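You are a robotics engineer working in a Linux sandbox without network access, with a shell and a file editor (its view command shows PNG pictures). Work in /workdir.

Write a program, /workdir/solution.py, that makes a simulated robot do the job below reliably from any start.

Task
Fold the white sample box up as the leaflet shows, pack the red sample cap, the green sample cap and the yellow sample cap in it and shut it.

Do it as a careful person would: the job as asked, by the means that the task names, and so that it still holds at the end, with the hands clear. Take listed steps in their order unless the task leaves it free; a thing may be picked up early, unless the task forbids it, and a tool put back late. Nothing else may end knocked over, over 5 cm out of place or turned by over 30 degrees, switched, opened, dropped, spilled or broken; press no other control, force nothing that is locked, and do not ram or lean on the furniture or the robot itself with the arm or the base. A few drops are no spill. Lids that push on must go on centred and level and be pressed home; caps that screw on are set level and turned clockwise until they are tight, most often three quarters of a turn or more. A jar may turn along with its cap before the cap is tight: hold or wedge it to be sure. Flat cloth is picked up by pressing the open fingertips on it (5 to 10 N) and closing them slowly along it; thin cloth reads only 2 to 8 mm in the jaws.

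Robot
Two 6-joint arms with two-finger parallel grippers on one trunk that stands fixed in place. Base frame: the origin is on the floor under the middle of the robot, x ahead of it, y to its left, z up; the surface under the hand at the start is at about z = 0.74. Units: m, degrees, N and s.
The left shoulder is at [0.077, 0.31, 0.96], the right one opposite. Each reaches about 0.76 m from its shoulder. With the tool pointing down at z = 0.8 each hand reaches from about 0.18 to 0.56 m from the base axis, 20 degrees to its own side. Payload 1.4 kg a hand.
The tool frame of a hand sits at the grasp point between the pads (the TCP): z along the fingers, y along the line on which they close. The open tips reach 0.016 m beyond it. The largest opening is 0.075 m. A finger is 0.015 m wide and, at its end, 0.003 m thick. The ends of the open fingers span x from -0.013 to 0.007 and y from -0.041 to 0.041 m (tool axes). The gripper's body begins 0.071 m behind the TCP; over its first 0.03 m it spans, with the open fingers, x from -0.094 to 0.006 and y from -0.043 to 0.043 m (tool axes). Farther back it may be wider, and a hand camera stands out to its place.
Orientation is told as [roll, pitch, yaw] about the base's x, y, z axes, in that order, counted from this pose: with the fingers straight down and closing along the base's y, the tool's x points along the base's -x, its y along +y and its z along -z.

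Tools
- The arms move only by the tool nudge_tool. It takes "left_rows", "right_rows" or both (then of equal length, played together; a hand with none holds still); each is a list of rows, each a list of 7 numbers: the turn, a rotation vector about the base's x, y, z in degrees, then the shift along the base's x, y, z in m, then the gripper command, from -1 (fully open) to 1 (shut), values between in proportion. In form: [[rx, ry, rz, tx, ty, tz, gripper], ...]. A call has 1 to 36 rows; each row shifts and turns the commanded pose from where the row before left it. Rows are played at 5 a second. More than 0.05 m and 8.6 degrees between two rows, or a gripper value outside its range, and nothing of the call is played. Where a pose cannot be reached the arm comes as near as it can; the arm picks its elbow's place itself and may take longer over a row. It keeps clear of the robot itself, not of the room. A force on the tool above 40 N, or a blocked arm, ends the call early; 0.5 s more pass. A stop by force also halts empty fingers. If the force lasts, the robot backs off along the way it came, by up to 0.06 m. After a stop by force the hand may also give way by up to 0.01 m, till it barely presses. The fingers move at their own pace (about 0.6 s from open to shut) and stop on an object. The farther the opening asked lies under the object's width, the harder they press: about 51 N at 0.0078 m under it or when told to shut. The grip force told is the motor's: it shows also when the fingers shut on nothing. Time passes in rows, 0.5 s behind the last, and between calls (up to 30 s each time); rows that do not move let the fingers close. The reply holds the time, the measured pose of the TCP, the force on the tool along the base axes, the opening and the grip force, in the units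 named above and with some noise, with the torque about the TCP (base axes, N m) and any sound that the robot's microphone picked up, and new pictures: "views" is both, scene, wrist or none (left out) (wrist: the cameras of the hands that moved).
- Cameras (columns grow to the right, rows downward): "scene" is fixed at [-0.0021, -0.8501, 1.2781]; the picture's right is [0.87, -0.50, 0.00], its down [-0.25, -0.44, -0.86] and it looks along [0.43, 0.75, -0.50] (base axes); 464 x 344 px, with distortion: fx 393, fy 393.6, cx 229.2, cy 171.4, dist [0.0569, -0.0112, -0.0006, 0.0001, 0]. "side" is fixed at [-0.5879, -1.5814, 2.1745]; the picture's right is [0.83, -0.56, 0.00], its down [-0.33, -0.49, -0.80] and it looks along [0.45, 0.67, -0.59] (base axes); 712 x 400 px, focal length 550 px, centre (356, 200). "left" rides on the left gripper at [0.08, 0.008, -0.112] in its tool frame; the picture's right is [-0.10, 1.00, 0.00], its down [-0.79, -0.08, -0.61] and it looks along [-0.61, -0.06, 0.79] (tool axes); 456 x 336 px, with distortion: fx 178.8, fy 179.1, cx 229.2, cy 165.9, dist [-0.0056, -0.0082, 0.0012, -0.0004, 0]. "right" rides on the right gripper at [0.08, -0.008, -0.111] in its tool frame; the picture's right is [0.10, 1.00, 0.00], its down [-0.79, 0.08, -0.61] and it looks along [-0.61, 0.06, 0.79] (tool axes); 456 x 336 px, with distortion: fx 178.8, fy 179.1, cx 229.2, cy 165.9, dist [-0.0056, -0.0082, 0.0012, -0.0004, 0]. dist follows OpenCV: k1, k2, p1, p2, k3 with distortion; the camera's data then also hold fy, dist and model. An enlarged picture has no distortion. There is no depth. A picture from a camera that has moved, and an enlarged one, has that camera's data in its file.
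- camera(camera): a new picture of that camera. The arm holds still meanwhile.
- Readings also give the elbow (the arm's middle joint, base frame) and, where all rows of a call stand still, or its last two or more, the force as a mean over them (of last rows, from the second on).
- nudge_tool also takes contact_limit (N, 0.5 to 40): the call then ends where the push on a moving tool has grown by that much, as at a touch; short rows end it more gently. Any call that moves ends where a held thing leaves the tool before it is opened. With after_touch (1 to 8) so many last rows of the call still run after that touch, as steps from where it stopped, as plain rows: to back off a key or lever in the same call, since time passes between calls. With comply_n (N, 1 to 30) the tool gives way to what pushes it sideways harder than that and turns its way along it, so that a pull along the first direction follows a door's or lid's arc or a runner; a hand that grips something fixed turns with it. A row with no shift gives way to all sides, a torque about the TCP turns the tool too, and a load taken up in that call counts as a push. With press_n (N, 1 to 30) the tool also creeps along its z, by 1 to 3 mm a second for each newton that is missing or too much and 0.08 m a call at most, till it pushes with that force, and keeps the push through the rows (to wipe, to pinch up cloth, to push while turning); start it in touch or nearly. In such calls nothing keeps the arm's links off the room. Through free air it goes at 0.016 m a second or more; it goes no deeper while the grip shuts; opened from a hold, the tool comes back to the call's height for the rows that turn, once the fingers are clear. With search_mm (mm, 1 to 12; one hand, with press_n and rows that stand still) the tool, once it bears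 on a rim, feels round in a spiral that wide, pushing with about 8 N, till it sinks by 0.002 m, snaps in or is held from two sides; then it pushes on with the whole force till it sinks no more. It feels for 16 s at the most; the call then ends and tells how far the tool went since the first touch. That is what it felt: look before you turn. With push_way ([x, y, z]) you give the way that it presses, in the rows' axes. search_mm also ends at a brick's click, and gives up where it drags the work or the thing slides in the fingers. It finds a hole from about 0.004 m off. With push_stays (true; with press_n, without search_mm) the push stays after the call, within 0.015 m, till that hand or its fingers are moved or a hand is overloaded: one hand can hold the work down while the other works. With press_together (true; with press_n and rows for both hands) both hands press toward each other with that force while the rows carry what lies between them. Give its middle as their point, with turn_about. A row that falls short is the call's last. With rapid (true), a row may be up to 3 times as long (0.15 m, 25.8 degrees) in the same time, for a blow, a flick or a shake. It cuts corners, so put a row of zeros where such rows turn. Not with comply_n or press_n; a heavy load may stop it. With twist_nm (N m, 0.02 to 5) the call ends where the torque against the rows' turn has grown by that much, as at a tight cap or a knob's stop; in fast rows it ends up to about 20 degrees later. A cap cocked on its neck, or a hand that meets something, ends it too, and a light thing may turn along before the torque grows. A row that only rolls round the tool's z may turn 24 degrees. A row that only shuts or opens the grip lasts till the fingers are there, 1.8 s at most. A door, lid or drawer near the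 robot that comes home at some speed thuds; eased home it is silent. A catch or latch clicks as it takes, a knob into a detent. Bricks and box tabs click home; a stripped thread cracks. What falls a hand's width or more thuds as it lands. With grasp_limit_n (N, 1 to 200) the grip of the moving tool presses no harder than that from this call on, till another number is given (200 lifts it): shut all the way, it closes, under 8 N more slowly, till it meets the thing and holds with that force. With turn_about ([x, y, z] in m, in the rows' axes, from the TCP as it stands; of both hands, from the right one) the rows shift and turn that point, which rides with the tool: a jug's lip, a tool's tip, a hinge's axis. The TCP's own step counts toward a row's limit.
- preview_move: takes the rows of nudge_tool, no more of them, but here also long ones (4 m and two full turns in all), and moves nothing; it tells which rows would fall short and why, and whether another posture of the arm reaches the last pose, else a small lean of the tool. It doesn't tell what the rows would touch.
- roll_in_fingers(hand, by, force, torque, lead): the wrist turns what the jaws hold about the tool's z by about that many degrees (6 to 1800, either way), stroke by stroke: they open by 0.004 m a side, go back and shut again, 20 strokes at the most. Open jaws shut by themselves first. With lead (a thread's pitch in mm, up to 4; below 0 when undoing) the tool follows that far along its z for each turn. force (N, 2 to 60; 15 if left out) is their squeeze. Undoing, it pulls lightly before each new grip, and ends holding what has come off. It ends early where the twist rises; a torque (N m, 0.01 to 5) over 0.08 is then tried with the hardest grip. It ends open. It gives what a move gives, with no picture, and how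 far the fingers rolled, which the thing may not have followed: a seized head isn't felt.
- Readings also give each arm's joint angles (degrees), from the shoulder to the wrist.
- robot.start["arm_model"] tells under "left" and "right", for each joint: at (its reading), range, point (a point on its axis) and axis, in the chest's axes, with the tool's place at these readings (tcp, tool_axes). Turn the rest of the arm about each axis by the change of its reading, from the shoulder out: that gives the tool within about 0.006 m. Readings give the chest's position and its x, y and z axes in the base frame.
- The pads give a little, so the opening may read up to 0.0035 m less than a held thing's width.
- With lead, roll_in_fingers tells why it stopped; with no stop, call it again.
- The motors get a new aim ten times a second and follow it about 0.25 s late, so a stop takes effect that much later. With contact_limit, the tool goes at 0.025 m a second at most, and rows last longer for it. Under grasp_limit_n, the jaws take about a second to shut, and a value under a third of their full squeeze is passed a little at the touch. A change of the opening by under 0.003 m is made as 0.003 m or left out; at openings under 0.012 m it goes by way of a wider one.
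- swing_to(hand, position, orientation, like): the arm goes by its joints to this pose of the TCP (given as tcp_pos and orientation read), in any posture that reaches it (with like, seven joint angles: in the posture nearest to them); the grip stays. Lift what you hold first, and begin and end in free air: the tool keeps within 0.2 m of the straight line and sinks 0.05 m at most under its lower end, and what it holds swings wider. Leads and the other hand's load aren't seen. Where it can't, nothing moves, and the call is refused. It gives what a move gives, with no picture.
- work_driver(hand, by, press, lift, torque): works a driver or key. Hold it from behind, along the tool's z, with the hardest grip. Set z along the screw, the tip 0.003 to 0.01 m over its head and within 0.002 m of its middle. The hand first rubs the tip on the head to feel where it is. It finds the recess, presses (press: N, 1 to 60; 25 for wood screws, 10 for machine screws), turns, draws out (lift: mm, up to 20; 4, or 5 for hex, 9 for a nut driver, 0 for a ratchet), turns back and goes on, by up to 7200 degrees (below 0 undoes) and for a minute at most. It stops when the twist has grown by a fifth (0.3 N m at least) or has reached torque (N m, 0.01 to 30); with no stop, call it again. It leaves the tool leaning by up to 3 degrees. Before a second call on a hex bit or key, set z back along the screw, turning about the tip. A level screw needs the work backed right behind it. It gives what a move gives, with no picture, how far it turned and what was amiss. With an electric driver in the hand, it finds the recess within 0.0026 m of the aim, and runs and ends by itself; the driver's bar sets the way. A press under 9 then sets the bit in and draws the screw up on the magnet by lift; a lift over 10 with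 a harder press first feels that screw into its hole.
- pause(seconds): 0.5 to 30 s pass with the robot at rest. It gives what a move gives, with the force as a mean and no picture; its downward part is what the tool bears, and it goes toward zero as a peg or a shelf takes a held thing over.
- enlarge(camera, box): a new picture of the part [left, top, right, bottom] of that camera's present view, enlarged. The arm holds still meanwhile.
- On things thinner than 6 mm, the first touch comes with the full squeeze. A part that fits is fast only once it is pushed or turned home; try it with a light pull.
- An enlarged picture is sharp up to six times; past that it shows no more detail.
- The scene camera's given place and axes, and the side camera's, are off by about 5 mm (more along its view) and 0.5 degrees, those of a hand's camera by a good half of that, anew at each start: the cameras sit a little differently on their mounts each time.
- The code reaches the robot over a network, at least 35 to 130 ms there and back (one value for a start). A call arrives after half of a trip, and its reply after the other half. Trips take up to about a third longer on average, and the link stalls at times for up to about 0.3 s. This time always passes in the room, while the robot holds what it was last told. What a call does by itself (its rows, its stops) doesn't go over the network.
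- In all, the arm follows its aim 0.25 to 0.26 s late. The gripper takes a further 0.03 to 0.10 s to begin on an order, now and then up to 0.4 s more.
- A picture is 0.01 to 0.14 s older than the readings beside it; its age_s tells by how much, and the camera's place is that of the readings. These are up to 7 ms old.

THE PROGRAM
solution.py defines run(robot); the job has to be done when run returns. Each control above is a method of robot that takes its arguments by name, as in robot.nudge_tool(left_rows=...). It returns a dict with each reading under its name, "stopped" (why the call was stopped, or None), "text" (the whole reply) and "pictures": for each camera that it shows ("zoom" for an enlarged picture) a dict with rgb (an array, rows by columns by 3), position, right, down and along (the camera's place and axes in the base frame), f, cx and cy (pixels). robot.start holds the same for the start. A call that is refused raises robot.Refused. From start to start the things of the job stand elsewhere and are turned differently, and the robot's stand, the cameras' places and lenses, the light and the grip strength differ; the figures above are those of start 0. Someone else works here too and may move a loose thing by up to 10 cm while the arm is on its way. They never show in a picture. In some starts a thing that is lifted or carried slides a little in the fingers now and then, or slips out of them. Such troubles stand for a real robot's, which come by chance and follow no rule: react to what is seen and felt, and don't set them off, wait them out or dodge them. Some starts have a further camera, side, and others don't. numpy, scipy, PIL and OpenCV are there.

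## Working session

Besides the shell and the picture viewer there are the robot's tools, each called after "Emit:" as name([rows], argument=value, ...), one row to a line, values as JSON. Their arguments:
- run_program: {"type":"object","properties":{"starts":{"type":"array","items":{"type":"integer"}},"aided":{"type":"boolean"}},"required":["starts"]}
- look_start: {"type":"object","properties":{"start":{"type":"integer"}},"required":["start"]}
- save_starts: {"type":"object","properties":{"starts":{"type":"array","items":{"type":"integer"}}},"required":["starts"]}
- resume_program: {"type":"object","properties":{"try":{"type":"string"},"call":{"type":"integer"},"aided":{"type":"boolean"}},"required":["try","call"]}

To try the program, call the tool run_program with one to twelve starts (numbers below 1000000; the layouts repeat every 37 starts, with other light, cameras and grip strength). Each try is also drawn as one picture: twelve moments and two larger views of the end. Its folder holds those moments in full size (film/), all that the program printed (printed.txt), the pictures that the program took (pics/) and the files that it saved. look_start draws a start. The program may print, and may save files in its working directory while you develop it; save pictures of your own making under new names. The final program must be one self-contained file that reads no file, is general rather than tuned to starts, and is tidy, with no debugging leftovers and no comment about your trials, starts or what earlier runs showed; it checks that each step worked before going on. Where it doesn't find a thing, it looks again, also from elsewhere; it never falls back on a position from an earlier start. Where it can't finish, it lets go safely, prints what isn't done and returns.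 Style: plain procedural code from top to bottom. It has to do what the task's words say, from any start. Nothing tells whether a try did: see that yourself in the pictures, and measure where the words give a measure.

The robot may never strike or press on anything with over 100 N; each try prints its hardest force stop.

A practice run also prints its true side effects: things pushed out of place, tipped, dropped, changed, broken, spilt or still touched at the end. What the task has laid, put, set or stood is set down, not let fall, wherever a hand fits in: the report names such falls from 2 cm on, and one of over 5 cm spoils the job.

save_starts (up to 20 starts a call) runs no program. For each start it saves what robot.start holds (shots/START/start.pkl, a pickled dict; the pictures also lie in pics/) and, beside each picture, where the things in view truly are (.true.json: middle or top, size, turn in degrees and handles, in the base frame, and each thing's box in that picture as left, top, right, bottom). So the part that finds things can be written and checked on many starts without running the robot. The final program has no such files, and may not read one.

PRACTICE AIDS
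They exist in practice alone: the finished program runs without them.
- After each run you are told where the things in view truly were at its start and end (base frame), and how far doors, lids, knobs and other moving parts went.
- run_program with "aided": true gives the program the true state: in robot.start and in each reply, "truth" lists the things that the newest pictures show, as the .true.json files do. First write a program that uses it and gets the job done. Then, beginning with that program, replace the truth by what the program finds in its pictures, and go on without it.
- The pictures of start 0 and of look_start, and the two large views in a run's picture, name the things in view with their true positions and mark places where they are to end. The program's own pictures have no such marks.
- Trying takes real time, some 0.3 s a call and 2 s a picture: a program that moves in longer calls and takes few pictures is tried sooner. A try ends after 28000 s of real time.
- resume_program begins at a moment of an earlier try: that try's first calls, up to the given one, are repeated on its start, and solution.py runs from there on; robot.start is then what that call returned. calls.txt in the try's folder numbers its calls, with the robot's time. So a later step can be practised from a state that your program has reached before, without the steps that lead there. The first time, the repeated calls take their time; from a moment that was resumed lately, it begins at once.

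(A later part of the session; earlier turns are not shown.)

```bash
cd /workdir; cat src/e_fold.py src/f_lid.py src/z_run.py
```

```text
# ---------------------------------------------------------------- folding the tray

def outward(name):
    return vec(*-CARD[name].normals[0])


def known(*names):
    return not any(n in S.unknown for n in names)


def pinch(h, name, C, L, R0, level, top):
    """Pin the card behind a flat panel's hinge with one fingertip, pinch the panel's edge and tilt it up."""
    d, w = outward(name), 75

    def aim(x, z, tilt, w, force=0, jaws=None, share=0.):
        R = rot(tilt * np.cross(d, Z)) @ R0
        tip = fingertip(R, -d, w)
        at = tip * [1, 1 - 2 * share, 1]
        return Aim(C + x * d + z * Z + R @ (at - tip), R, w if jaws is None else jaws, -force * Z, at)

    x = L + 6 - w
    travel(h, aim(x, 70, level, w))
    look(h)
    settle(h, aim(x, 13, level, w), step=25)
    move(h, aim(x, 3, level, w, 2, share=0.5), step=3, wait=1)
    move(h, aim(x, 3, level, w, 21, share=0.3), wait=1)
    expect(name, 10, anywhere=(0, 40))
    move(h, aim(x, 3, level, w, 21, 0, 0.3), wait=7, grasp_limit_n=14)
    w = opening(h)
    x = (where(h, fingertip(R0, -d, w)) - C) @ d
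    forget(h)
    move(h, *[aim(x, 3, tilt, w, 21, 0) for tilt in np.linspace(-1, top, 9)], step=30, turn=5, wait=1)
    move(h, aim(x, 3, top, 75, 6), step=40, wait=1)
    move(h, aim(x - 4, 12, top, 75), aim(x - 4, 30, 10, 75), aim(x + 45, 70, 0, 75), grasp_limit_n=200)
    may_have_moved(8, 3)
    inspect(h)
    return w


def crease(name, C, L, R, top):
    """Pinch a panel until its edge stays off the table. Where the pinning fingertip slid, it gets more of the load."""
    level = -2.3
    for _ in range(4):
        if S.angle[name] >= 9 or overhangs(name, C, L):
            return
        level += 1.3 if pinch('right', name, C, L, R, level, top) < L + 9 else -0.8
    if S.angle[name] < 9:
        raise Mishap('a panel does not come up')


def overhangs(name, C, L):
    return apply(box_frame(), C + L * outward(name))[0] < S.edge


def can_be_lifted(name, C, L):
    """A panel's edge has to stand well out over the table's, or lie well on the table and clear of the robot."""
    x = apply(box_frame(), C + L * outward(name))[0]
    return x < S.edge - 6 or x > max(S.edge + 16, 252) or S.angle[name] > 25


def push_over(name, C, L, R, w, end, push, presses=(), dwell=0):
    """Lift a panel by its edge with a pad of the right hand, fold it over to `end` and press the fold down.

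    The push slants toward the fingertip that holds the card, so that the card doesn't turn about it.
    """
    d, r = outward(name), L - 10
    at, along = fingertip(R, d, w), np.cross(Z, d)
    inward = np.clip((S.holding['left'].P - C) @ along / 200, -0.35, 0.35) * along - d

    def aim(x, z, F=vec()):
        return Aim(C + x * d + z * Z, R, w, F, at)

    def arc(angle):
        c, s = cos_sin(angle)
        if angle > 90:
            F = np.interp(angle, [60, 160], [32, 39]) * push / r * (c * Z + s * inward)
            return aim(r * c + 3 * s, 3 + r * s - 3 * c, F)
        F = np.interp(angle, [start, 40, 60, 85], [0, 1.5, 1.5, 0]) * Z + np.interp(angle, [60, 75], [1, 0.8]) * push * inward
        return aim(L * c + 3 * s - 0.75, L * s - np.interp(angle, [55, 75, 90], [under, under + 3, 9]), F)

    c, s = cos_sin(S.angle[name])
    travel('right', aim(L * c + 12, max(70, L * s + 25)))
    look('right')
    start, (c, s) = S.angle[name], cos_sin(S.angle[name])
    under = 11 if overhangs(name, C, L) else min(11, L * s - 4)
    move('right', aim(L * c + 10, L * s + 12))
    settle('right', aim(L * c + 8, L * s - under + 1), step=12)
    expect(name, 0.57 * end, anywhere=(0, 130))
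    if start < 55:
        move('right', aim(L * c, L * s - under, push * inward), step=12, wait=1)
        move('right', *map(arc, np.linspace(start, 62, 11)[1:]), wait=1)
    trace('right', [arc(a) for a in np.linspace(end, 76, int((end - 76) / 14) + 1)[::-1] if a > start], gain=0.5, most=30)
    forget('right')
    for force in presses:
        z = max((where('right', at) - C)[2] - 5, 6)
        move('right', aim(2 - r, z, -force * (Z + 0.15 * d)), step=15, wait=1)
    if dwell:
        call('pause', seconds=dwell)
    back = [aim(r * c + 3, r * s + 6) for c, s in zip(*cos_sin(np.linspace(160 if presses else end, 90, 5)))]
    move('right', *back, aim(15, r + 5), aim(20, 85))


def pass_behind(h, x):
    """Take the hand round the back of the other one when it changes sides."""
    if where(h)[0] * x < 0 and S.holding[other(h)]:
        y = S.holding[other(h)].P[1] + 165
        for side in (-x, x):
            move(h, Aim(vec(side / 2, y, 100), pointing(90, (0, 15)), S.sent[h][1]), step=35)


def fold_side(s, effort):
    name, C, L = ('side', s), vec(86.4 * s, 50), 51.6
    go_to(S.tray_spot, 25, 8, lambda: can_be_lifted(name, C, L))
    hold('left', vec(0 if s > 0 else 35, -52, 3), pointing(0, (12, -28)))
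    pass_behind('right', C[0])
    crease(name, C, L, pointing(90, (0, 10)), 27)
    for t in (1, -1):
        expect(('ear', s, t), S.angle['ear', s, t], 1)
    push_over(name, C, L, pointing(90, (0, 20), (5 * s, 0)), 75, 135, 5.5, (11, 17, 23 + 2 * effort), 1 + 4 * effort)
    expect(name, 90, anywhere=(0, 130))
    for t in (1, -1):
        expect(('ear', s, t), -39, anywhere=(-70, 30))
    inspect('right')


def finger_points(w):
    return np.vstack([A[:4] * t + A[4:] * (1 - t) for A in hand_parts(w)[:4] for t in np.linspace(0, 1, 8)])


def ear_hand(s, t):
    """The hand that works at a corner of the tray and its orientation there; the other one holds the floor down."""
    go_to(S.tray_spot, 30, 10)
    if t > 0:
        release('right')
        hold('left', vec(35, -52, 3), pointing(0, (12, -28)))
        return 'right', pointing(295, (0, 20))
    if not S.holding['right']:
        park('left')
    hold('right', vec(0, 30, 3), pointing(0, (0, 20)))
    return 'left', pointing(45, (0, -20)) if s > 0 else pointing(55, (18, -25))


def fold_ear(s, t, effort):
    """Sweep an ear round with the shut fingers, till it lies nearly against its side."""
    name, (h, upright) = ('ear', s, t), ear_hand(s, t)

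    def aim(angle, more=0., force=0.):
        fingers = (finger_points(0) - TIP) @ R.T
        side = 90 - 13 * np.clip(angle / 90 - 1, 0, 1) ** 1.5
        F = panel_frames({**S.angle, ('side', s): side, name: angle})[name]
        off = (fingers[fingers[:, 2] < 22] @ F[:3, 2]).max() + more
        return Aim(apply(F, (117 * s, np.interp(angle, [-40, 30], [124, 134]) * t, -off)), R, 0, force * F[:3, 2])

    R = upright
    for _ in range(2):
        a = aim(S.angle[name], 12)
        R = eased(h, a._replace(R=upright), [a.P + 45 * Z], 21)
    travel(h, shifted(aim(S.angle[name], 12), 45 * Z))
    look(h)
    start = S.angle[name]
    settle(h, shifted(aim(start, 12), 33 * Z), times=1)
    move(h, aim(start, 12))
    expect(name, 90, anywhere=(-60, 130))
    expect(('side', s), 80, 8)
    angles = [*np.linspace(178, start + 10, int((178 - start) / 25) + 1)[::-1], 178]
    trace(h, [aim(a, 0, np.interp(a, [-40, 178], [0.3, 1.8 + 0.4 * effort])) for a in angles], most=30)
    if effort:
        call('pause', seconds=3 * effort)
    forget(h)
    move(h, *map(aim, np.linspace(158, 80, 4)), shifted(aim(75), 55 * Z))
    inspect(h)


def stand_side(s, effort):
    """Push a side that leans outward upright."""
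    h, R = ear_hand(s, -1)
    out = Aim(vec(118 * s, -60 if s > 0 else -75, 38), R)
    travel(h, shifted(out, 50 * Z))
    expect(('side', s), 91, 5)
    move(h, out, Aim(out.P - (26 + 5 * effort) * s * X, R, F=-2.5 * s * X), wait=1)
    move(h, out, shifted(out, 55 * Z))
    look(h)


def crease_inner(effort):
    go_to(S.tray_spot, 30, 10)
    park('left')
    release('right')
    crease('inner', vec(45, -149.6), 50.4, pointing(0), 33)
    move('right', Aim(vec(0, -100, 120), pointing(0, (0, 20))), step=30)


def raise_front(effort):
    """Lift the front wall by the edge of the inner wall, so that it stays half up."""
    h, R, L = ear_hand(1, -1)[0], pointing(0, (10, 0), (0, -12)), 104
    at = fingertip(R, -Y, 60)

    def aim(y, z, F=vec()):
        return Aim(vec(0, -91.6 - y, z), R, 60, F, at)

    def arc(angle):
        c, s = cos_sin(angle)
        F = 2.4 * min(1, (angle - 7) / 15) * vec(0, s, c) + np.interp(angle, [20, 60], [4, 0]) * vec(0, c, -s)
        return aim(L * c, L * s - np.interp(angle, [7, 45, 100], [10, 12, 25]), F)

    travel(h, aim(L + 10, 70))
    look(h)
    settle(h, aim(L + 9, 4), step=15)
    move(h, aim(L, 3, 4 * Y), step=12, wait=1)
    expect('front', 42, anywhere=(0, 80))
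    expect('top', 2, 5)
    expect('inner', 15, 6)
    for first, last in ((7, 35), (35, 65), (65, 95)):
        move(h, *map(arc, np.linspace(first, last, 5)[1:]), wait=1)
        learn(h, arc(last), most=30)
    forget(h)
    move(h, aim(70, 75), aim(90, 75), aim(100, 115))
    inspect(h)


def roll_front(effort):
    """Push the front wall upright with one finger, roll the inner wall over it with the other, and work the tabs home."""
    h = ear_hand(1, -1)[0]

    def aim(y, z, lean, w, forward=0., up=0.):
        R = pointing(0, (15, 0), (0, -lean))
        return Aim(vec(0, y, z), R, w, vec(0, forward, up), fingertip(R, Y, w))

    def arc(angle):
        (c, s), force = cos_sin(angle), np.interp(angle, [40, 60, 92], [0, 2.5, 4])
        return aim(-91.6 - 38 * c - 3 * s, 2 + 38 * s - 3 * c, np.interp(angle, [30, 90], [45, 60]), 0, force * s, force * c)

    travel(h, aim(-200, 95, 45, 0))
    look(h)
    move(h, aim(-180, 40, 45, 0))
    settle(h, aim(-140, 18, 45, 0), times=1)
    expect('front', 90, anywhere=(0, 100))
    expect('top', 81, anywhere=(-10, 110))
    expect('inner', 98, anywhere=(0, 120))
    over = [(-95, 52, 62, 19, 3.2, 1.5), (-86, 68, 62, 34, 2.6, 1.5), (-76, 82, 62, 50, 2.2, 1), (-68, 87, 60, 56, 2.2, -1),
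            (-60, 81, 53, 58, 2.5, -2.5), (-55, 72, 45, 57, 2.7, -3.2), (-52, 62, 36, 54, 2.8, -3.7),
            (-51, 53, 27, 50, 3, -3.8), (-52, 44, 18, 46, 3.5, -3.5)]
    trace(h, [*map(arc, (45, 60, 75, 88)), *(aim(*p) for p in over)], most=50)
    move(h, aim(-55, 34, 10, 43, 2, -3.5), aim(-57, 21, 3, 40, 0, -3), step=10, wait=1)
    forget(h)
    clicks = S.clicks
    move(h, aim(-80, 18, 0, 12, 0, -2)._replace(w=0), steady=False, step=4, wait=5, grasp_limit_n=25)
    for lean in (-8, 10, -8, 10, 0) * 3:
        move(h, aim(-86, 15, lean, 0, 0, -2), steady=False, turn=4, wait=1, grasp_limit_n=30)
        if S.clicks > clicks:
            break
    move(h, aim(-72, 18, 0, 32), steady=False, wait=2, grasp_limit_n=200)
    move(h, aim(-72, 100, 0, 32))
    if S.clicks > clicks:
        for name, angle in (('front', 90), ('top', 81), ('inner', 98)):
            expect(name, angle, 2)
            del S.unknown[name]
    inspect(h)


def front_locked():
    return known('front', 'top', 'inner') and S.angle['front'] > 82 and S.angle['top'] + S.angle['inner'] > 160


def go_to(spot, mm, degrees, suits=lambda: True):
    for moves_left in (3, 2, 1, 0):
        if is_at(spot, mm, degrees) and suits():
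            return
        if moves_left and front_locked():
            carry(spot)
        elif moves_left:
            for goal in stations(spot)[1:]:
                drag(goal)
    raise Mishap('the box did not get to its place')


# ---------------------------------------------------------------- packing, and the lid

PLACES = (vec(0, 42), vec(-36, -20), vec(36, -20))


def in_box(colour):
    return apply(inv(box_frame()), vec(*S.caps[colour]))[:2]


def is_packed(colour):
    x, y = in_box(colour)
    return abs(x) < 46 and -42 < y < 60


def pack(colour, effort):
    def place():
        others = [in_box(c) for c in COLOURS if c != colour]
        P = next(P for P in PLACES + (vec(),) if all(norm(P[:2] - other_cap) > 60 for other_cap in others) or not P.any())
        return apply(box_frame(), P)[:2], 3

    move_cap(colour, place, 68)


def fold_wing(s, effort):
    name, C, L = ('wing', s), vec(82 * s, 276), 43.5
    go_to(S.lid_spot, 25, 8, lambda: can_be_lifted(name, C, L))
    hold('left', vec(0 if s > 0 else 30, 174, 3), pointing(0, (12, -30)))
    pass_behind('right', C[0])
    crease(name, C, L, pointing(90, (0, 10)), 25)
    push_over(name, C, L, pointing(90, (0, 20), (5 * s, 0)), 60, 160, 4.5, (7 + 2 * effort,), 1 + 3 * effort)
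    inspect('right')


def fold_flap(effort):
    C, L = vec(0, 316), 43
    go_to(S.lid_spot, 30, 10)
    move('right', Aim(vec(0, 340, 110), pointing(60, (0, 15)), 75), step=35)
    hold('left', vec(5, 188, 3), pointing(0, (12, -34)), 16)
    crease('flap', C, L, pointing(0), 25)
    push_over('flap', C, L, pointing(0, (0, 8)), 35, 125 + 10 * effort, 4.8)
    inspect('right')


def across(angle):
    return vec(0, *cos_sin(angle))


def on_lid(angle, along, off=0.):
    """A point along the lid, and off its inner face, when back wall and lid together have turned by that angle."""
    return vec(0, 91.6, 1.5) + 51 * across(min(90, 0.84 * angle)) + along * across(angle) + off * across(angle + 90)


def lid_angle():
    return S.angle['back'] + S.angle['lid']


def steady_tray():
    """Rest the left hand's fingers on the front wall, out of the lid's way."""
    a = Aim(vec(0, -85, 55), pointing(90, (0, -43)), at=vec(-18, 0, 3))
    release('left')
    travel('left', shifted(a, 50 * Z))
    look('left')
    settle('left', shifted(a, 10 * Z))
    move('left', a._replace(F=-2 * Z), step=4, wait=1)
    move('left', a._replace(F=vec(0, 1.5, -11)), step=15, wait=1)


def lift_lid(effort):
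    """Raise the lid by its flap, so that it stays off the table."""
    def aim(angle, w=0, force=0.):
        R = pointing(0, (min(25, 0.6 * angle), 0), (0, 90 - 0.8 * angle - S.angle['flap']))
        return Aim(on_lid(angle, 173.4) + 24 * across(angle + S.angle['flap']), R, w, force * across(angle + 90))

    start = lid_angle()
    travel('right', shifted(aim(start, 36), 55 * Z))
    look('right')
    settle('right', shifted(aim(start, 36), 35 * across(start + S.angle['flap'])), times=1)
    move('right', aim(start, 36), wait=1)
    move('right', aim(start), wait=5, grasp_limit_n=12)
    if not 0.3 < opening('right') < 9:
        raise Mishap('the flap is not in the jaws')
    expect('back', 10, anywhere=(0, 60))
    expect('lid', 3, anywhere=(-20, 40))
    move('right', *[aim(a, 0, 0.7) for a in np.linspace(start, 55, 9)[1:]], wait=15)
    move('right', *map(aim, (44, 33, 22)), wait=1)
    move('right', aim(22, 40), wait=2, grasp_limit_n=200)
    move('right', shifted(aim(22, 40), 45 * across(22 + S.angle['flap'])))
    inspect('right')


def swing_lid():
    """Push the lid over from behind; the hand opens as it goes, so that one finger stays behind the back wall."""
    def aim(angle):
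        R, w = pointing(0, (0, np.interp(angle, [50, 110], [45, 25]))), np.interp(angle, [55, 110], [0, 54])
        along = np.interp(angle, [50, 120], [150, 48])
        P = on_lid(angle, along, -4) if angle > 45 else on_lid(angle, 173.4) - 45 * across(45) - 5 * across(135)
        way = across(angle + 90 if angle < 120 else np.interp(angle, [120, 140], [235, 265]))
        return Aim(P, R, w, np.interp(angle, [0, 90, 180], [40, 120, 190]) / along * way, fingertip(R, -Y, w))

    edge = Aim(vec(0, 316), pointing(0, (0, 45)))
    travel('right', shifted(edge, vec(0, 45, 72)))
    settle('right', shifted(edge, vec(0, 20, 6.5)))
    move('right', shifted(edge, vec(0, -20, 5.5)), step=10, wait=1)
    expect('back', 50, anywhere=(0, 100))
    expect('lid', 50, anywhere=(-10, 100))
    trace('right', map(aim, (25, 45, 65, 85, 103, 120, 133, 145, 154)), gain=0.6, most=30)


def tuck():
    """Bend the flap in between the left hand's fingers and lower the lid, while the right hand backs the box."""
    def aim(angle, w, lean, forward=0., down=0.):
        R = pointing(0, (8, 0), (0, -lean))
        return Aim(on_lid(angle, 148.4, -2), R, w, vec(0, forward, -down), fingertip(R, Y, w))

    def behind(force):
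        return Aim(vec(0, 95, 42), pointing(0, (0, 25)), F=-force * Y)

    forget('left')
    move('left', *[Aim(vec(0, y, z), pointing(90, (0, -43)), at=vec(6, 0, 16)) for y, z in ((-66, 63), (-66, 70), (-140, 80))])
    travel('left', shifted(aim(146, 52, 15), vec(0, -60, 15)))
    settle('left', aim(146, 52, 15))
    move('left', aim(157, 52, 15, 0, 1.2), step=10, wait=1)
    forget('right')
    move('right', shifted(behind(0), vec(0, 15, 48)), shifted(behind(0), 13 * Y))
    settle('right', shifted(behind(0), 7 * Y), times=1)
    for *step, back in ((157, 44, 18, 2, 1.5, 2), (157, 39, 25, 4, 2.5, 4), (166, 39, 25, 4, 2.5, 4), (175, 39, 25, 4, 2.5, 4),
                        (176, 55, 10, 0, 1.5, 0), (181, 60, 5, 0, 3, 0.5), (181, 60, 5, 0, 9, 2)):
        play({'left': [command('left', aim(*step))], 'right': [command('right', behind(back))]}, step=10, wait=1)
    call('pause', seconds=5)
    move('right', shifted(behind(0), vec(0, 35, 8)), shifted(behind(0), vec(0, 55, 90)))
    move('left', aim(178, 60, 5), aim(174, 60, 5), step=4, wait=1)
    move('left', aim(150, 60, 5))
    expect('back', 88, anywhere=(30, 100))
    expect('lid', 90, anywhere=(20, 100))
    inspect('left')


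def shut_lid(effort):
    go_to(S.lid_spot, 30, 10)
    steady_tray()
    if lid_angle() < 8:
        lift_lid(effort)
    swing_lid()
    tuck()


# ---------------------------------------------------------------- the job

def begin(robot):
    S.__dict__.clear()
    S.robot, S.reading, S.clicks = robot, robot.start, 0
    S.arm = {h: arm_model(robot.start, h) for h in HANDS}
    S.sent = {h: (read_pose(h), 75) for h in HANDS}
    S.bias = {h: np.zeros(6) for h in HANDS}
    S.holding, S.held_at = dict.fromkeys(HANDS), None
    S.mount, S.mounts_seen = {}, {h: [] for h in HANDS}
    S.estimate = np.r_[400, 0, 180, TABLE_Z, np.zeros(48)].astype(float)
    S.cov = np.diag(np.r_[100, 100, 30, 6, ARM_SPREAD, ARM_SPREAD] ** 2)
    S.angle, S.doubt, S.unknown = dict.fromkeys(HINGES, 0.), dict.fromkeys(HINGES, 0.), {}
    S.edge, S.caps = 0, {}


def recover():
    """Free both hands and see afresh where the box and the caps are."""
    back_off()
    y = S.estimate[1]
    views = [overlook('left', 330), overlook('right', np.clip(y - 60, -330, -80)), overlook('right', -380),
             overlook('left', np.clip(y + 150, 0, 200))]
    if not find_box(views):
        raise Mishap('the box is not seen')
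    see_caps(views)


def achieve(what, done, action, *arguments, tries=4):
    """Do a step, with more effort each time, until its result is seen."""
    upset = False
    for effort in range(tries + 1):
        try:
            if upset:
                recover()
            upset = False
            if done():
                return
            if effort < tries:
                action(*arguments, min(effort, 2))
        except Mishap as trouble:
            print('Trouble before %s: %s' % (what, trouble))
            upset = True
    raise Failed('could not see to it that ' + what)


def folded(name, least):
    return lambda: known(name) and S.angle[name] >= least


def clear_caps():
    achieve('the caps are out of the way', lambda: not caps_in_the_way(), lambda _: put_aside(caps_in_the_way()[0]), tries=8)


def do_job():
    survey()
    clear_caps()
    achieve('the card lies where it is folded', lambda: is_at(S.tray_spot, 12, 4), lambda _: go_to(S.tray_spot, 12, 4))
    for s in (1, -1):
        achieve('a side is up', folded(('side', s), 84), fold_side, s)
    for s in (-1, 1):
        achieve('a back ear is in', folded(('ear', s, 1), 78), fold_ear, s, 1)
    achieve('the inner wall is off the table', folded('inner', 9), crease_inner)
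    for s in (-1, 1):
        achieve('a front ear is in', folded(('ear', s, -1), 84), fold_ear, s, -1)
    for s in (1, -1):
        achieve('a side is upright', folded(('side', s), 88), stand_side, s)
    achieve('the front wall is up', folded('front', 30), raise_front)
    achieve('the tabs are locked', front_locked, roll_front)
    achieve('the tray stands by the caps', lambda: is_at(S.packing_spot, 25, 10), lambda _: go_to(S.packing_spot, 25, 10))
    for colour in COLOURS:
        achieve('the %s cap is packed' % colour, lambda: is_packed(colour), pack, colour, tries=6)
    for s in (1, -1):
        achieve('a wing is up', folded(('wing', s), 90), fold_wing, s)
    achieve('the flap is up', folded('flap', 60), fold_flap)
    achieve('the lid is shut', lambda: known('back', 'lid') and lid_angle() > 170, shut_lid, tries=1)


def run(robot):
    begin(robot)
    try:
        do_job()
        print('The box is folded, packed and shut.')
    except (Failed, Mishap) as trouble:
        print('The job is not finished:', trouble)
    back_off()
```

```bash
cd /workdir; cat dev/hook.py dev/build.py dev/lg.sh dev/L.py dev/ov.py dev/mont.py dev/sub.py dev/offs.py
```

```text
# ================================================================ DEV HOOK (not part of the final program)
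import pickle as _pk, sys as _sys, time as _time, os as _os, traceback as _tb
np.set_printoptions(suppress=True, linewidth=220)
D = SimpleNamespace(n=0, truth=None, log=open('log.txt', 'w'), ck={}, views=[], step=0, rows=[])
def P_(*a): print(*a); L_(*a)
def L_(*a): print(*a, file=D.log); D.log.flush()
_SHORT = {('side', 1): 'rs', ('side', -1): 'ls', ('ear', 1, -1): 'rfe', ('ear', 1, 1): 'rbe', ('ear', -1, -1): 'lfe', ('ear', -1, 1): 'lbe',
          'front': 'fw', 'top': 'wt', 'inner': 'iw', 'back': 'bw', 'lid': 'l', 'flap': 'lf', ('wing', 1): 'rlw', ('wing', -1): 'llw'}
def _truth(r):
    if 'truth' not in r: return None
    L = r['truth'] if isinstance(r['truth'], list) else r['truth']['things']
    return {''.join(w[0] for w in t['name'].replace('white sample box', '').split()) if 'white sample box' in t['name'] else t['name']: t for t in L}
def _stack():
    return '/'.join(f.name for f in _tb.extract_stack()[:-2] if f.name in globals() and f.name[0] != '_' and f.name not in ('run', 'do_job', 'achieve', 'call', 'play', 'move'))
_call = call
def call(name, **kw):
    r = _call(name, **kw); D.n += 1
    D.rows.append((D.n, name, _stack(), {k: v for k, v in kw.items()}, {k: v for k, v in r.items() if k not in ('pictures', 'text', 'truth')}, S.estimate.copy(), dict(S.angle), dict(S.sent)))
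    if 'truth' in r: D.truth = _truth(r)
    if r.get('stopped'): L_('#%d STOP' % D.n, _stack(), r['stopped'][:90])
    for k in r:
        if 'heard' in k: (L_ if 'click' in r[k] else P_)('#%d HEARD' % D.n, _stack(), r[k])
        if 'reach' in k: L_('#%d REACH' % D.n, _stack(), k[:50], str(r[k])[:110])
    if name == 'nudge_tool':
        L_('  #%d' % D.n, _stack(), *['%s %s w%.0f F%s' % (h[0], where(h).round(0), opening(h), (np.array(r[h + '_contact_force']) @ box_frame()[:3, :3]).round(0)) for h in HANDS if h + '_rows' in kw])
    return r
_learn = learn
def learn(h, a, *k, **kw):
    L_('     lag', h[0], (a.P - where(h, a.at)).round(1), 'aim', a.P.round(0)); return _learn(h, a, *k, **kw)
def state(T=None):
    out = 'box %.0f,%.0f,%.0f' % (*S.estimate[:2], S.estimate[2] % 360)
    if T and '' in T: out += ' (%.0f,%.0f,%.0f)' % (*np.array(T['']['centre'][:2]) * 1000, T['']['yaw'] % 360)
    for n, k in _SHORT.items():
        t = T.get(k, {}).get('now') if T else None
        if abs(S.angle[n]) > 1 or n in S.unknown or (t is not None and abs(t) > 1):
            out += ' %s=%.0f%s%s' % (k, S.angle[n], '?' * (n in S.unknown), '' if t is None or abs(t - S.angle[n]) < 2.5 else '(%.0f)' % t)
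    return out
_make_view = make_view
def make_view(h, picture):
    v = _make_view(h, picture); v.truth = D.truth; v.n = D.n; v.picture = picture; v.reading = {k: x for k, x in S.reading.items() if k not in ('pictures', 'text', 'truth')}
    D.views.append(dict(n=D.n, h=h, picture={k: x for k, x in picture.items() if k != 'rgb'} | dict(png=cv2.imencode('.png', picture['rgb'])[1]), reading=v.reading, truth=D.truth, stack=_stack(), S=_snap())); return v
_fit_card = fit_card
def fit_card(*a, **k):
    D.fit = _fit_card(*a, **k); return D.fit
_absorb = absorb
def absorb(view):
    ok = _absorb(view); L_('#%d SEE' % view.n, view.h[0], _stack(), 'ok' if ok else 'NO', '%d/%.2f' % (D.fit.hits, D.fit.share), state(view.truth)); return ok
_see_caps = see_caps
def see_caps(views):
    seen = _see_caps(views); T = views[-1].truth or {}
    L_('#%d CAPS' % D.n, *['%s %s%s' % (c, S.caps[c].round(0), (np.array(T[c + ' sample cap']['centre'][:2]) * 1000).round(0) if c + ' sample cap' in T else '') for c in seen]); return seen
def _snap(): return _pk.dumps({k: v for k, v in S.__dict__.items() if k not in ('robot', 'reading', 'holding', 'bare')} | dict(holding={h: a and tuple(a) for h, a in S.holding.items()}))
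_achieve = achieve
def achieve(what, done, action, *a, **k):
    D.step += 1
    if D.step < FROM_STEP: return
    if D.step > LAST_STEP: raise SystemExit
    D.ck[D.step] = dict(n=D.n, S=_snap(), bare=S.bare, reading={k: x for k, x in S.reading.items() if k not in ('pictures', 'text', 'truth')})
    n = D.n; L_('==== step', D.step, 'call', D.n, what); count = [0]
    def act(*x): count[0] += 1; return action(*x)
    try: _achieve(what, done, act, *a, **k)
    finally:
        L_('%d@%d %s x%d:' % (D.step, n, what, count[0]), state(D.truth))
        if VERBOSE: print('%d@%d %s x%d:' % (D.step, n, what, count[0]), state(D.truth))
        elif count[0] > 1: print('%d@%d x%d' % (D.step, n, count[0]))
_survey = survey
def survey():
    if FROM_STEP: return
    _survey(); (P_ if VERBOSE else L_)('edge %.0f right %.0f' % (S.edge, S.right_end), S.tray_spot, S.lid_spot, state(D.truth), {c: m.round(0).tolist() for c, m in S.caps.items()})
_begin = begin
def begin(robot):
    if not FROM_STEP:
        D.truth = _truth(robot.start); return _begin(robot)
    k = _pk.load(open('/workdir/runs/%s/ck.pkl' % FROM_RUN, 'rb')); D.ck = {i: v for i, v in k.items() if i < FROM_STEP}; k = k[FROM_STEP]
    S.__dict__.update(_pk.loads(k['S'])); S.holding = {h: a and Aim(*a) for h, a in S.holding.items()}
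    S.robot, S.reading, S.bare, D.n = robot, k['reading'], k['bare'], k['n']
_run = run
def run(robot):
    try: _run(robot)
    except SystemExit: pass
    finally:
        _pk.dump(D.ck, open('ck.pkl', 'wb')); _pk.dump(D.rows, open('rows.pkl', 'wb')); _pk.dump(D.views, open('views.pkl', 'wb'))
        P_('calls', D.n, 'clock', S.reading['clock'])
import builtins; _print = builtins.print
def print(*a, **k):
    if not k and str(a[0])[:7] in ('Trouble', 'While b', 'The job'): a = ('#%d' % D.n, ' '.join(map(str, a))[:130]); _print(*a, file=D.log)
    _print(*a, **k)
"""build.py [final] | [last=N] [from=RUN:STEP] [quiet] [extra=file]"""
import sys,glob,pickle
src=''.join(open(f).read() for f in sorted(glob.glob('/workdir/src/*.py')))
A=dict((a.split('=')+[1])[:2] for a in sys.argv[1:])
if 'final' not in A:
    run,step=A.get('from',':0').split(':')
    if run:
        run=glob.glob('/workdir/runs/'+(run.replace('.','_start') if '.' in run else run+'*'))[0].split('/')[-1]
        print('resume',run,'call',pickle.load(open('/workdir/runs/%s/ck.pkl'%run,'rb'))[int(step)]['n'])
    src+='\nFROM_RUN,FROM_STEP,LAST_STEP,VERBOSE=%r,%s,%s,%s\n'%(run,step,A.get('last',99),'quiet' not in A)+open('/workdir/dev/hook.py').read()
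    if 'extra' in A: src+=open(A['extra']).read()
compile(src,'solution.py','exec'); open('/workdir/solution.py','w').write(src)
#!/bin/bash
# lg.sh RUN[.START] from to [grep]: log lines between two call numbers
r=${1/./_start}; [[ $1 == *.* ]] || r="$r*"
awk -v a=$2 -v b=$3 '{ if (match($0,/#[0-9]+/)) n=substr($0,RSTART+1,RLENGTH-1)+0; if (n>=a && n<=b) print }' /workdir/runs/$r/log.txt | grep -E "${4:-.}" | sed -E 's/  */ /g; s/\. / /g; s/\.\]/]/g; s/\[ /[/g; s/-0([] ])/0\1/g; s/[a-z_]+\/([a-z_]+\/[a-z_]+\/[a-z_]+)/\1/; s/hand out of reach, approached as far as the a?//' | cut -c1-${W:-150}
"""offline access to the program and to a run's records"""
import sys,glob,pickle,types,os
os.chdir('/workdir')
exec(''.join(open(f).read() for f in sorted(glob.glob('/workdir/src/*.py'))))
np.set_printoptions(suppress=True,linewidth=220)
def rundir(r): return sorted(glob.glob("/workdir/runs/%s"%(r.replace(".","_start") if "." in r else r+"*")))[0]
def load(r,what): return pickle.load(open(rundir(r)+'/%s.pkl'%what,'rb'))
def restore(blob,reading=None):
    S.__dict__.update(pickle.loads(blob)); S.holding={h:a and Aim(*a) for h,a in S.holding.items()}
    if reading: S.reading=reading
def _chain(a,b,r,n): return [(*(np.array(a,float)+(np.array(b,float)-a)*t),r) for t in np.linspace(0,1,n)]
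_BODY=np.array([(x,y,-75,13) for x in(-84,-58,-32,-6) for y in(-31,0,31)]+_chain((-44,0,-112),(-44,0,-175),29,4)+_chain((0,0,-150),(60,0,-131),9,4)+[(90,0,-121,19)],float)
_FINGER=np.array([(0,1.6,13,3),(0,2,4,4),(-10,2,4,4),(1,3,-9,5),(-22,3,-9,5),(1,6,-24,6),(-18,6,-24,6),(-36,6,-24,6),(-4,13,-50,11),(-30,13,-50,11),(-52,13,-48,11),(-72,13,-56,10),(-88,13,-60,8)],float)
def spheres(h,q,w):
    T,pts,axs=forward(h,q)
    F=_FINGER+[0,w/2,0,0]; H=np.vstack([F,F*[1,-1,1,1],_BODY]); H=np.c_[apply(T,H[:,:3]),H[:,3]]
    out=(pts[4]-pts[5])@axs[4]; o=axs[4]*np.sign(out); c=pts[4]-o*abs(out)
    wrist=[(*(c+o*40),36),(*(c+o*66),36),(*c,30),(*pts[3],36),(*((pts[3]+c+o*70)/2),28)]
    A=np.vstack([H,wrist,_chain(pts[2],pts[3],33,8)[:-1],_chain(pts[1],pts[2],36,8)])
    return A,['finger']*26+['rail']*12+['motor']*4+['cam']*5+['wrist']*5+['fore']*7+['upper']*8
def arm_gap(ql,wl,qr,wr):
    A,na=spheres('left',ql,wl); B,nb=spheres('right',qr,wr)
    G=norm(A[:,None,:3]-B[None,:,:3],axis=2)-A[:,None,3]-B[None,:,3]; i,j=np.unravel_index(G.argmin(),G.shape)
    return '%4.0f %s/%s'%(G.min(),na[i],nb[j])
"""ov.py RUN n...: the views of these calls with the outline that the program expected after its fit (green hit, red miss)"""
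exec(open('/workdir/dev/L.py').read())
from mont import mont
def rgb_of(p): return p if 'rgb' in p else dict(p,rgb=cv2.imdecode(p['png'],1))
def prepare(v):
    restore(v['S'],v['reading']); S.mounts_seen={h:[0]*9 for h in HANDS}; return make_view(v['h'],rgb_of(v['picture']))
def drawn(view,v,sc=2):
    im=cv2.resize(rgb_of(v['picture'])['rgb'],None,fx=sc,fy=sc,interpolation=cv2.INTER_CUBIC)
    o=outline(view,inv(box_frame())@camera_pose(view),S.angle); r,clear=find_edges(view,o,np.full(len(o.P),1.3))
    for u,ok in zip(o.U,(clear>0.15)&(np.abs(r)<2.2*o.noise)): cv2.circle(im,tuple(((u+.5)*sc-.5).round().astype(int).tolist()),1,(0,255,0) if ok else (255,0,0),-1)
    cv2.putText(im,str(v['n']),(5,22),0,.7,(255,255,0),2); return im
if __name__=='__main__':
    V=load(sys.argv[1],'views'); out=[]
    for n in sys.argv[2:]:
        v=[v for v in V if v['n']==int(n)][0]; view=prepare(v); may_have_moved(3,1); print(n,absorb(view),list(S.unknown)); out.append(drawn(view,v))
    mont(out,2 if len(out)>1 else 1,sc=1 if len(out)<2 else 0.8)
import sys
from PIL import Image,ImageDraw
def mont(fs,cols,out='/workdir/pics/m.png',sc=1.0):
    ims=[Image.open(f).convert('RGB') if isinstance(f,str) else Image.fromarray(f) for f in fs]
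    w=int(max(i.width for i in ims)*sc); h=int(max(i.height for i in ims)*sc)
    W=Image.new('RGB',(w*cols,h*((len(ims)+cols-1)//cols)))
    for i,im in enumerate(ims):
        im=im.resize((int(im.width*sc),int(im.height*sc)),Image.LANCZOS)
        if isinstance(fs[i],str): ImageDraw.Draw(im).text((3,3),fs[i].split('/')[-1][:-4],fill=(255,255,0))
        W.paste(im,((i%cols)*w,(i//cols)*h))
    W.save(out)
if __name__=='__main__':
    mont(sys.argv[3:],int(sys.argv[1]),sc=float(sys.argv[2]))
def sub(f,*pairs):
    s=open('/workdir/src/'+f).read()
    for a,b in zip(pairs[::2],pairs[1::2]):
        assert a in s,(f,a); s=s.replace(a,b)
    open('/workdir/src/'+f,'w').write(s)
exec(open('/workdir/dev/L.py').read())
run=sys.argv[1]; R=load(run,'rows'); ck=load(run,'ck'); restore(ck[max(ck)]['S'])
for r in R:
    if r[1]!='nudge_tool' or not int(sys.argv[2])<=r[0]<=int(sys.argv[3]): continue
    for h in HANDS:
        if h+'_rows' not in r[3]: continue
        T=r[7][h][0].copy()
        for row in r[3][h+'_rows']: T=frame(rot(row[:3])@T[:3,:3],T[:3,3]+np.array(row[3:6])*1000)
        S.reading=r[4]; M=read_pose(h)
        print(r[0],h[0],len(r[3][h+'_rows']),'off',(T-M)[:3,3].round(0),norm(rotvec(T@inv(M))).round(0),(inverse(h,T)[0]-read_joints(h)).round(0),read_joints(h).round(0),'STOP'*bool(r[4].get('stopped')))
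```

```bash
cd /workdir; W=170 dev/lg.sh 083.13 1 160 | grep -v "lag" | head -170
```

```text
 #1 survey/overlook/travel l [129 -330 208] w75 F[0 0 0]
 #3 survey/overlook/travel r [129 79 205] w75 F[-1 -1 0]
 #5 survey/overlook/travel r [132 333 207] w75 F[2 0 0]
 #7 survey/overlook/travel l [130 -81 207] w75 F[1 0 0]
#2 SEE l survey/survey/find_box NO 71/0.54 box 400,0,180 (402,-93,143)
#4 SEE r survey/survey/find_box NO 14/0.06 box 400,0,180 (402,-93,143)
#6 SEE r survey/survey/find_box NO 30/0.12 box 400,0,180 (402,-93,143)
#8 SEE l survey/survey/find_box NO 42/0.15 box 400,0,180 (402,-93,143)
#2 SEE l survey/survey/find_box ok 128/0.98 box 392,-86,141 (402,-93,143)
#4 SEE r survey/survey/find_box ok 203/0.93 box 394,-87,140 (402,-93,143)
#6 SEE r survey/survey/find_box NO 40/0.17 box 394,-87,140 (402,-93,143)
#8 SEE l survey/survey/find_box ok 217/0.94 box 393,-90,142 (402,-93,143)
#8 CAPS red [253 247][258 242] green [483 188][485 190] yellow [388 146][389 146]
edge 170 right -570 [402 -175 180] [402 30 180] box 393,-90,142 (402,-93,143) {'red': [253.0, 247.0], 'green': [483.0, 188.0], 'yellow': [388.0, 146.0]}
==== step 1 call 8 the caps are out of the way
 #9 put_aside/move_cap/park/travel r [-89 299 201] w75 F[0 -1 1]
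 #10 put_aside/move_cap/hover/see_cap/travel l [152 -186 79] w0 F[1 0 0]
#11 CAPS green [484 193][485 190] yellow [387 150][389 146]
 #12 put_aside/move_cap/settle l [152 -187 42] w75 F[0 -1 1]
 #13 put_aside/move_cap/settle l [153 -186 38] w75 F[0 0 0]
 #14 clear_caps/put_aside/move_cap l [150 -187 7] w75 F[0 0 1]
 #15 clear_caps/put_aside/move_cap l [150 -187 6] w57 F[-1 1 2]
 #16 clear_caps/put_aside/move_cap l [151 -186 40] w57 F[1 1 0]
#17 STOP put_aside/move_cap/travel stopped in row 4 (left hand): the held thing left the tool; the commanded pose is now the 
 #17 put_aside/move_cap/travel l [160 -191 44] w36 F[-2 1 0]
#17 Trouble before the caps are out of the way: stopped in row 4 (left hand): the held thing left the tool; the commanded pose is now 
 #18 clear_caps/recover/back_off l [160 -191 44] w36 F[1 1 0]
 #19 clear_caps/recover/back_off l [159 -191 85] w36 F[-1 -1 -1]
 #20 clear_caps/recover/back_off r [-89 299 201] w75 F[0 0 0]
 #21 clear_caps/recover/back_off r [-89 299 201] w75 F[0 0 0]
 #22 recover/overlook/travel l [353 -259 205] w75 F[1 0 0]
 #24 recover/overlook/travel r [62 124 205] w75 F[0 1 0]
 #26 recover/overlook/travel r [-80 307 206] w75 F[0 1 0]
 #28 recover/overlook/travel l [189 -42 206] w75 F[1 0 0]
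#23 SEE l clear_caps/recover/find_box ok 143/0.98 box 392,-90,142 (402,-93,143)
#25 SEE r clear_caps/recover/find_box ok 231/0.98 box 397,-93,143 (402,-93,143)
#27 SEE r clear_caps/recover/find_box ok 210/0.93 box 390,-98,142 (402,-93,143)
#29 SEE l clear_caps/recover/find_box ok 243/0.90 box 390,-98,142 (402,-93,143)
#29 CAPS red [250 240][258 242] green [485 192][485 190] yellow [388 156][391 155]
1@8 the caps are out of the way x1: box 390,-98,142 (402,-93,143)
==== step 2 call 29 the card lies where it is folded
 #30 drag/hold/travel r [-120 120 74] w0 F[0 0 0]
#31 SEE r drag/hold/look ok 146/1.00 box 389,-99,142 (402,-93,143)
 #32 go_to/drag/hold r [-122 119 13] w0 F[0 0 -1]
 #33 go_to/drag/hold r [-121 120 3] w0 F[0 -1 1]
 #34 go_to/drag/hold r [-121 120 2] w0 F[0 0 8]
 #35 drag/hold/travel l [40 -179 74] w0 F[-2 -1 0]
#36 SEE l drag/hold/look ok 167/0.97 box 391,-97,142 (402,-93,143)
 #37 go_to/drag/hold l [41 -180 13] w0 F[1 -1 1] r [-120 121 2] w0 F[0 0 5]
 #38 go_to/drag/hold l [43 -179 3] w0 F[-1 1 2] r [-120 122 2] w0 F[-1 1 5]
 #39 go_to/drag/hold l [43 -179 2] w0 F[2 0 6]
 #40 go_to/drag l [35 -185 2] w0 F[-2 -1 6] r [-105 120 -2] w0 F[4 0 5]
 #41 go_to/drag l [43 -180 2] w0 F[-1 -1 4] r [-107 121 -1] w0 F[3 -1 6]
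 #42 go_to/drag l [42 -181 2] w0 F[0 1 6] r [-107 119 -1] w0 F[-2 0 8]
 #43 go_to/drag l [41 -181 3] w0 F[-1 0 0] r [-117 120 2] w0 F[-1 -1 0]
 #44 go_to/drag l [40 -182 91] w0 F[1 0 1] r [-119 121 89] w0 F[0 0 -1]
#45 SEE r go_to/drag/look ok 114/1.00 box 384,-168,167 (394,-153,168)
 #46 drag/hold/travel r [-99 180 72] w0 F[0 -1 -1]
#47 SEE r drag/hold/look ok 125/1.00 box 381,-161,167 (394,-153,168)
 #48 go_to/drag/hold r [-103 182 11] w0 F[1 0 0]
 #49 go_to/drag/hold r [-101 181 3] w0 F[-1 1 3]
 #50 go_to/drag/hold r [-101 182 2] w0 F[0 -1 8]
 #51 drag/hold/travel l [-1 -180 77] w0 F[1 0 0]
#52 SEE l drag/hold/look ok 167/0.95 box 381,-156,167 (394,-153,168)
 #53 go_to/drag/hold l [-1 -180 14] w0 F[0 0 0] r [-103 184 2] w0 F[0 0 7]
 #54 go_to/drag/hold l [1 -181 3] w0 F[-1 1 3] r [-103 185 2] w0 F[-1 0 7]
 #55 go_to/drag/hold l [1 -181 2] w0 F[2 0 8]
 #56 go_to/drag l [-5 -183 2] w0 F[-2 -1 7] r [-93 183 2] w0 F[3 1 5]
 #57 go_to/drag l [-3 -181 2] w0 F[-3 -2 7] r [-99 183 2] w0 F[3 0 8]
 #58 go_to/drag l [-4 -182 3] w0 F[-2 1 7] r [-98 183 2] w0 F[-2 0 7]
 #59 go_to/drag l [-3 -182 3] w0 F[2 -1 2] r [-101 184 4] w0 F[-1 0 1]
 #60 go_to/drag l [0 -184 88] w0 F[0 0 0] r [-98 182 89] w0 F[2 -1 0]
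#61 SEE r go_to/drag/look ok 123/1.00 box 397,-172,176 (409,-166,176)
 #62 drag/hold/travel r [-100 181 71] w0 F[0 0 1]
#63 SEE r drag/hold/look ok 126/1.00 box 397,-173,175 (409,-166,176)
 #64 go_to/drag/hold r [-102 181 13] w0 F[0 0 0]
 #65 go_to/drag/hold r [-101 182 3] w0 F[1 -1 1]
 #66 go_to/drag/hold r [-101 181 1] w0 F[-1 1 6]
 #67 drag/hold/travel l [0 -179 76] w0 F[1 0 0]
#68 SEE l drag/hold/look ok 237/0.96 box 396,-169,175 (409,-166,176)
 #69 go_to/drag/hold l [0 -178 13] w0 F[2 -1 0] r [-103 183 2] w0 F[-2 0 6]
 #70 go_to/drag/hold l [1 -180 4] w0 F[-1 1 2] r [-104 183 2] w0 F[-2 1 6]
 #71 go_to/drag/hold l [1 -179 3] w0 F[-2 1 8]
 #72 go_to/drag l [-3 -180 3] w0 F[-3 0 8] r [-94 182 1] w0 F[3 -1 5]
 #73 go_to/drag l [-1 -180 3] w0 F[-2 -1 6] r [-99 182 2] w0 F[3 1 6]
 #74 go_to/drag l [-3 -181 3] w0 F[-1 0 9] r [-97 184 1] w0 F[3 0 5]
 #75 go_to/drag l [1 -182 4] w0 F[0 1 1] r [-103 183 7] w0 F[-3 1 -1]
 #76 go_to/drag l [2 -184 88] w0 F[0 0 0] r [-98 182 91] w0 F[-1 0 0]
#77 SEE r go_to/drag/look ok 126/1.00 box 402,-174,178 (414,-169,179)
2@29 the card lies where it is folded x1: box 402,-174,178 (414,-169,179)
==== step 3 call 77 a side is up
 #78 fold_side/hold/travel l [-3 -53 75] w0 F[0 1 1]
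#79 SEE l fold_side/hold/look ok 209/0.90 box 398,-174,178 (414,-169,179)
 #80 fold_side/hold l [1 -54 12] w0 F[1 -1 0]
 #81 fold_side/hold l [3 -57 4] w0 F[0 -1 2]
 #82 fold_side/hold l [4 -59 0] w0 F[1 -1 15]
 #83 fold_side/pass_behind l [4 -59 0] w0 F[1 -1 16] r [-44 115 100] w0 F[-1 -1 1]
 #84 fold_side/pass_behind l [4 -59 0] w0 F[-1 -2 17] r [41 113 99] w0 F[-2 0 0]
 #85 crease/pinch/travel r [105 50 70] w75 F[0 0 1]
#86 SEE r crease/pinch/look ok 130/0.99 box 398,-173,177 (414,-169,179)
 #87 crease/pinch/settle l [4 -58 0] w0 F[0 -1 15] r [103 51 12] w75 F[-1 0 0]
 #88 crease/pinch/settle l [5 -58 0] w0 F[2 0 16] r [107 51 11] w75 F[0 0 0]
 #89 fold_side/crease/pinch l [4 -58 -1] w0 F[0 0 15] r [109 51 3] w75 F[1 -1 3]
 #90 fold_side/crease/pinch l [5 -58 -1] w0 F[0 0 14] r [113 50 1] w75 F[-1 0 17]
 #91 fold_side/crease/pinch l [4 -58 -1] w0 F[0 -1 14] r [112 49 1] w62 F[0 0 18]
 #92 fold_side/crease/pinch l [4 -58 -1] w0 F[0 0 13] r [94 51 8] w37 F[1 1 18]
 #93 fold_side/crease/pinch l [5 -58 -1] w0 F[1 -1 15] r [112 51 20] w74 F[-1 -1 8]
 #94 fold_side/crease/pinch l [5 -58 -1] w0 F[0 -1 14] r [163 54 71] w75 F[-2 0 0]
#95 SEE r crease/pinch/inspect/look NO 22/0.96 box 398,-173,177 (414,-169,179) rs=10?(0)
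#95 SEE r crease/pinch/inspect/look NO 22/0.96 box 398,-173,177 (414,-169,179) rs=10?(0)
#95 Trouble before a side is up: the right camera does not see the box where it was
 #96 recover/back_off l [3 -56 4] w0 F[-2 1 0]
 #97 recover/back_off l [7 -57 90] w0 F[0 0 -1]
 #98 recover/back_off r [162 55 72] w75 F[0 0 1]
 #99 recover/back_off r [164 55 88] w75 F[0 -1 0]
 #100 recover/overlook/travel l [153 -496 204] w75 F[0 0 0]
 #102 recover/overlook/travel r [124 67 205] w75 F[0 0 0]
 #104 recover/overlook/travel r [115 215 205] w75 F[1 -1 0]
 #106 recover/overlook/travel l [137 -165 206] w75 F[-1 0 1]
#101 SEE l recover/find_box ok 157/0.94 box 393,-171,177 (414,-169,179) rs=2
#103 SEE r recover/find_box ok 262/1.00 box 398,-173,178 (414,-169,179) rs=2
#105 SEE r recover/find_box ok 268/1.00 box 398,-174,178 (414,-169,179) rs=2
#107 SEE l recover/find_box ok 281/0.98 box 398,-174,178 (414,-169,179) rs=2
#107 CAPS red [250 239][258 242] green [478 186][485 190] yellow [386 149][391 155]
 #108 fold_side/hold/travel l [0 -51 76] w0 F[-1 1 -1]
#109 SEE l fold_side/hold/look ok 209/0.90 box 398,-174,178 (414,-169,179) rs=2
 #110 fold_side/hold l [-1 -53 15] w0 F[1 -1 1]
 #111 fold_side/hold l [2 -57 3] w0 F[1 -2 2]
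 #112 fold_side/hold l [4 -59 -1] w0 F[0 -1 15]
 #113 crease/pinch/travel r [105 54 69] w75 F[0 0 0]
#114 SEE r crease/pinch/look ok 131/0.98 box 397,-173,177 (414,-169,179) rs=2
 #115 crease/pinch/settle l [4 -58 -1] w0 F[1 -1 14] r [103 53 13] w75 F[1 0 0]
 #116 crease/pinch/settle l [4 -58 -1] w0 F[0 0 14] r [107 51 12] w75 F[0 0 0]
 #117 fold_side/crease/pinch l [4 -58 -1] w0 F[0 -1 14] r [110 51 3] w75 F[-1 0 6]
 #118 fold_side/crease/pinch l [4 -58 -1] w0 F[0 0 13] r [113 49 0] w74 F[0 1 20]
 #119 fold_side/crease/pinch l [4 -58 -1] w0 F[1 0 15] r [111 50 0] w63 F[1 -1 22]
 #120 fold_side/crease/pinch l [4 -58 -1] w0 F[0 -1 13] r [105 52 11] w46 F[0 0 17]
 #121 fold_side/crease/pinch l [4 -58 -1] w0 F[0 0 14] r [118 52 22] w75 F[0 -1 5]
 #122 fold_side/crease/pinch l [4 -58 -1] w0 F[0 -2 14] r [161 54 69] w75 F[0 -1 0]
#123 SEE r crease/pinch/inspect/look NO 21/0.91 box 397,-173,177 (414,-169,179) rs=10?
#123 SEE r crease/pinch/inspect/look NO 22/0.96 box 397,-173,177 (414,-169,179) rs=10?
#123 Trouble before a side is up: the right camera does not see the box where it was
 #124 recover/back_off l [3 -56 4] w0 F[0 -1 2]
 #125 recover/back_off l [4 -59 91] w0 F[-1 0 -1]
 #126 recover/back_off r [160 55 69] w75 F[-1 0 0]
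 #127 recover/back_off r [162 55 89] w75 F[0 0 0]
 #128 recover/overlook/travel l [150 -498 202] w75 F[0 0 0]
 #130 recover/overlook/travel r [122 68 204] w75 F[0 -1 -1]
 #132 recover/overlook/travel r [116 217 204] w75 F[0 0 0]
 #134 recover/overlook/travel l [134 -167 206] w75 F[0 -1 -1]
#129 SEE l recover/find_box ok 154/0.94 box 395,-173,177 (414,-169,179) rs=10
#131 SEE r recover/find_box ok 259/0.98 box 399,-174,178 (414,-169,179) rs=11
#133 SEE r recover/find_box ok 268/1.00 box 399,-174,178 (414,-169,179) rs=11
#135 SEE l recover/find_box ok 263/0.98 box 399,-174,178 (414,-169,179) rs=11
#135 CAPS red [251 239][258 242] green [477 186][485 190] yellow [383 149][391 155]
 #136 fold_side/hold/travel l [-2 -51 72] w0 F[0 -1 1]
#137 SEE l fold_side/hold/look ok 206/0.88 box 398,-174,178 (414,-169,179) rs=11
 #138 fold_side/hold l [-2 -53 12] w0 F[1 0 1]
 #139 fold_side/hold l [0 -55 3] w0 F[1 0 2]
 #140 fold_side/hold l [2 -57 -1] w0 F[0 -1 16]
 #141 fold_side/push_over/travel r [109 54 74] w75 F[1 0 0]
#142 SEE r fold_side/push_over/look ok 140/0.97 box 398,-174,177 (414,-170,179) rs=10
 #143 fold_side/push_over l [3 -56 -1] w0 F[0 -1 13] r [108 53 26] w75 F[-1 0 -1]
 #144 fold_side/push_over/settle l [2 -57 -1] w0 F[0 0 14] r [105 53 9] w75 F[1 1 0]
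 #145 fold_side/push_over/settle l [3 -56 -1] w0 F[0 0 15] r [108 50 7] w75 F[0 -1 0]
 #146 fold_side/push_over l [6 -53 0] w0 F[-3 -2 10] r [100 51 8] w75 F[6 3 0]
 #147 fold_side/push_over l [2 -54 0] w0 F[-4 -2 11] r [23 34 64] w75 F[1 0 0]
 #148 fold_side/push_over/trace l [2 -56 0] w0 F[-3 -3 11] r [21 38 62] w75 F[0 0 0]
#148 Trouble before a side is up: the right hand is held up
 #149 recover/back_off l [-1 -54 4] w0 F[1 0 1]
```

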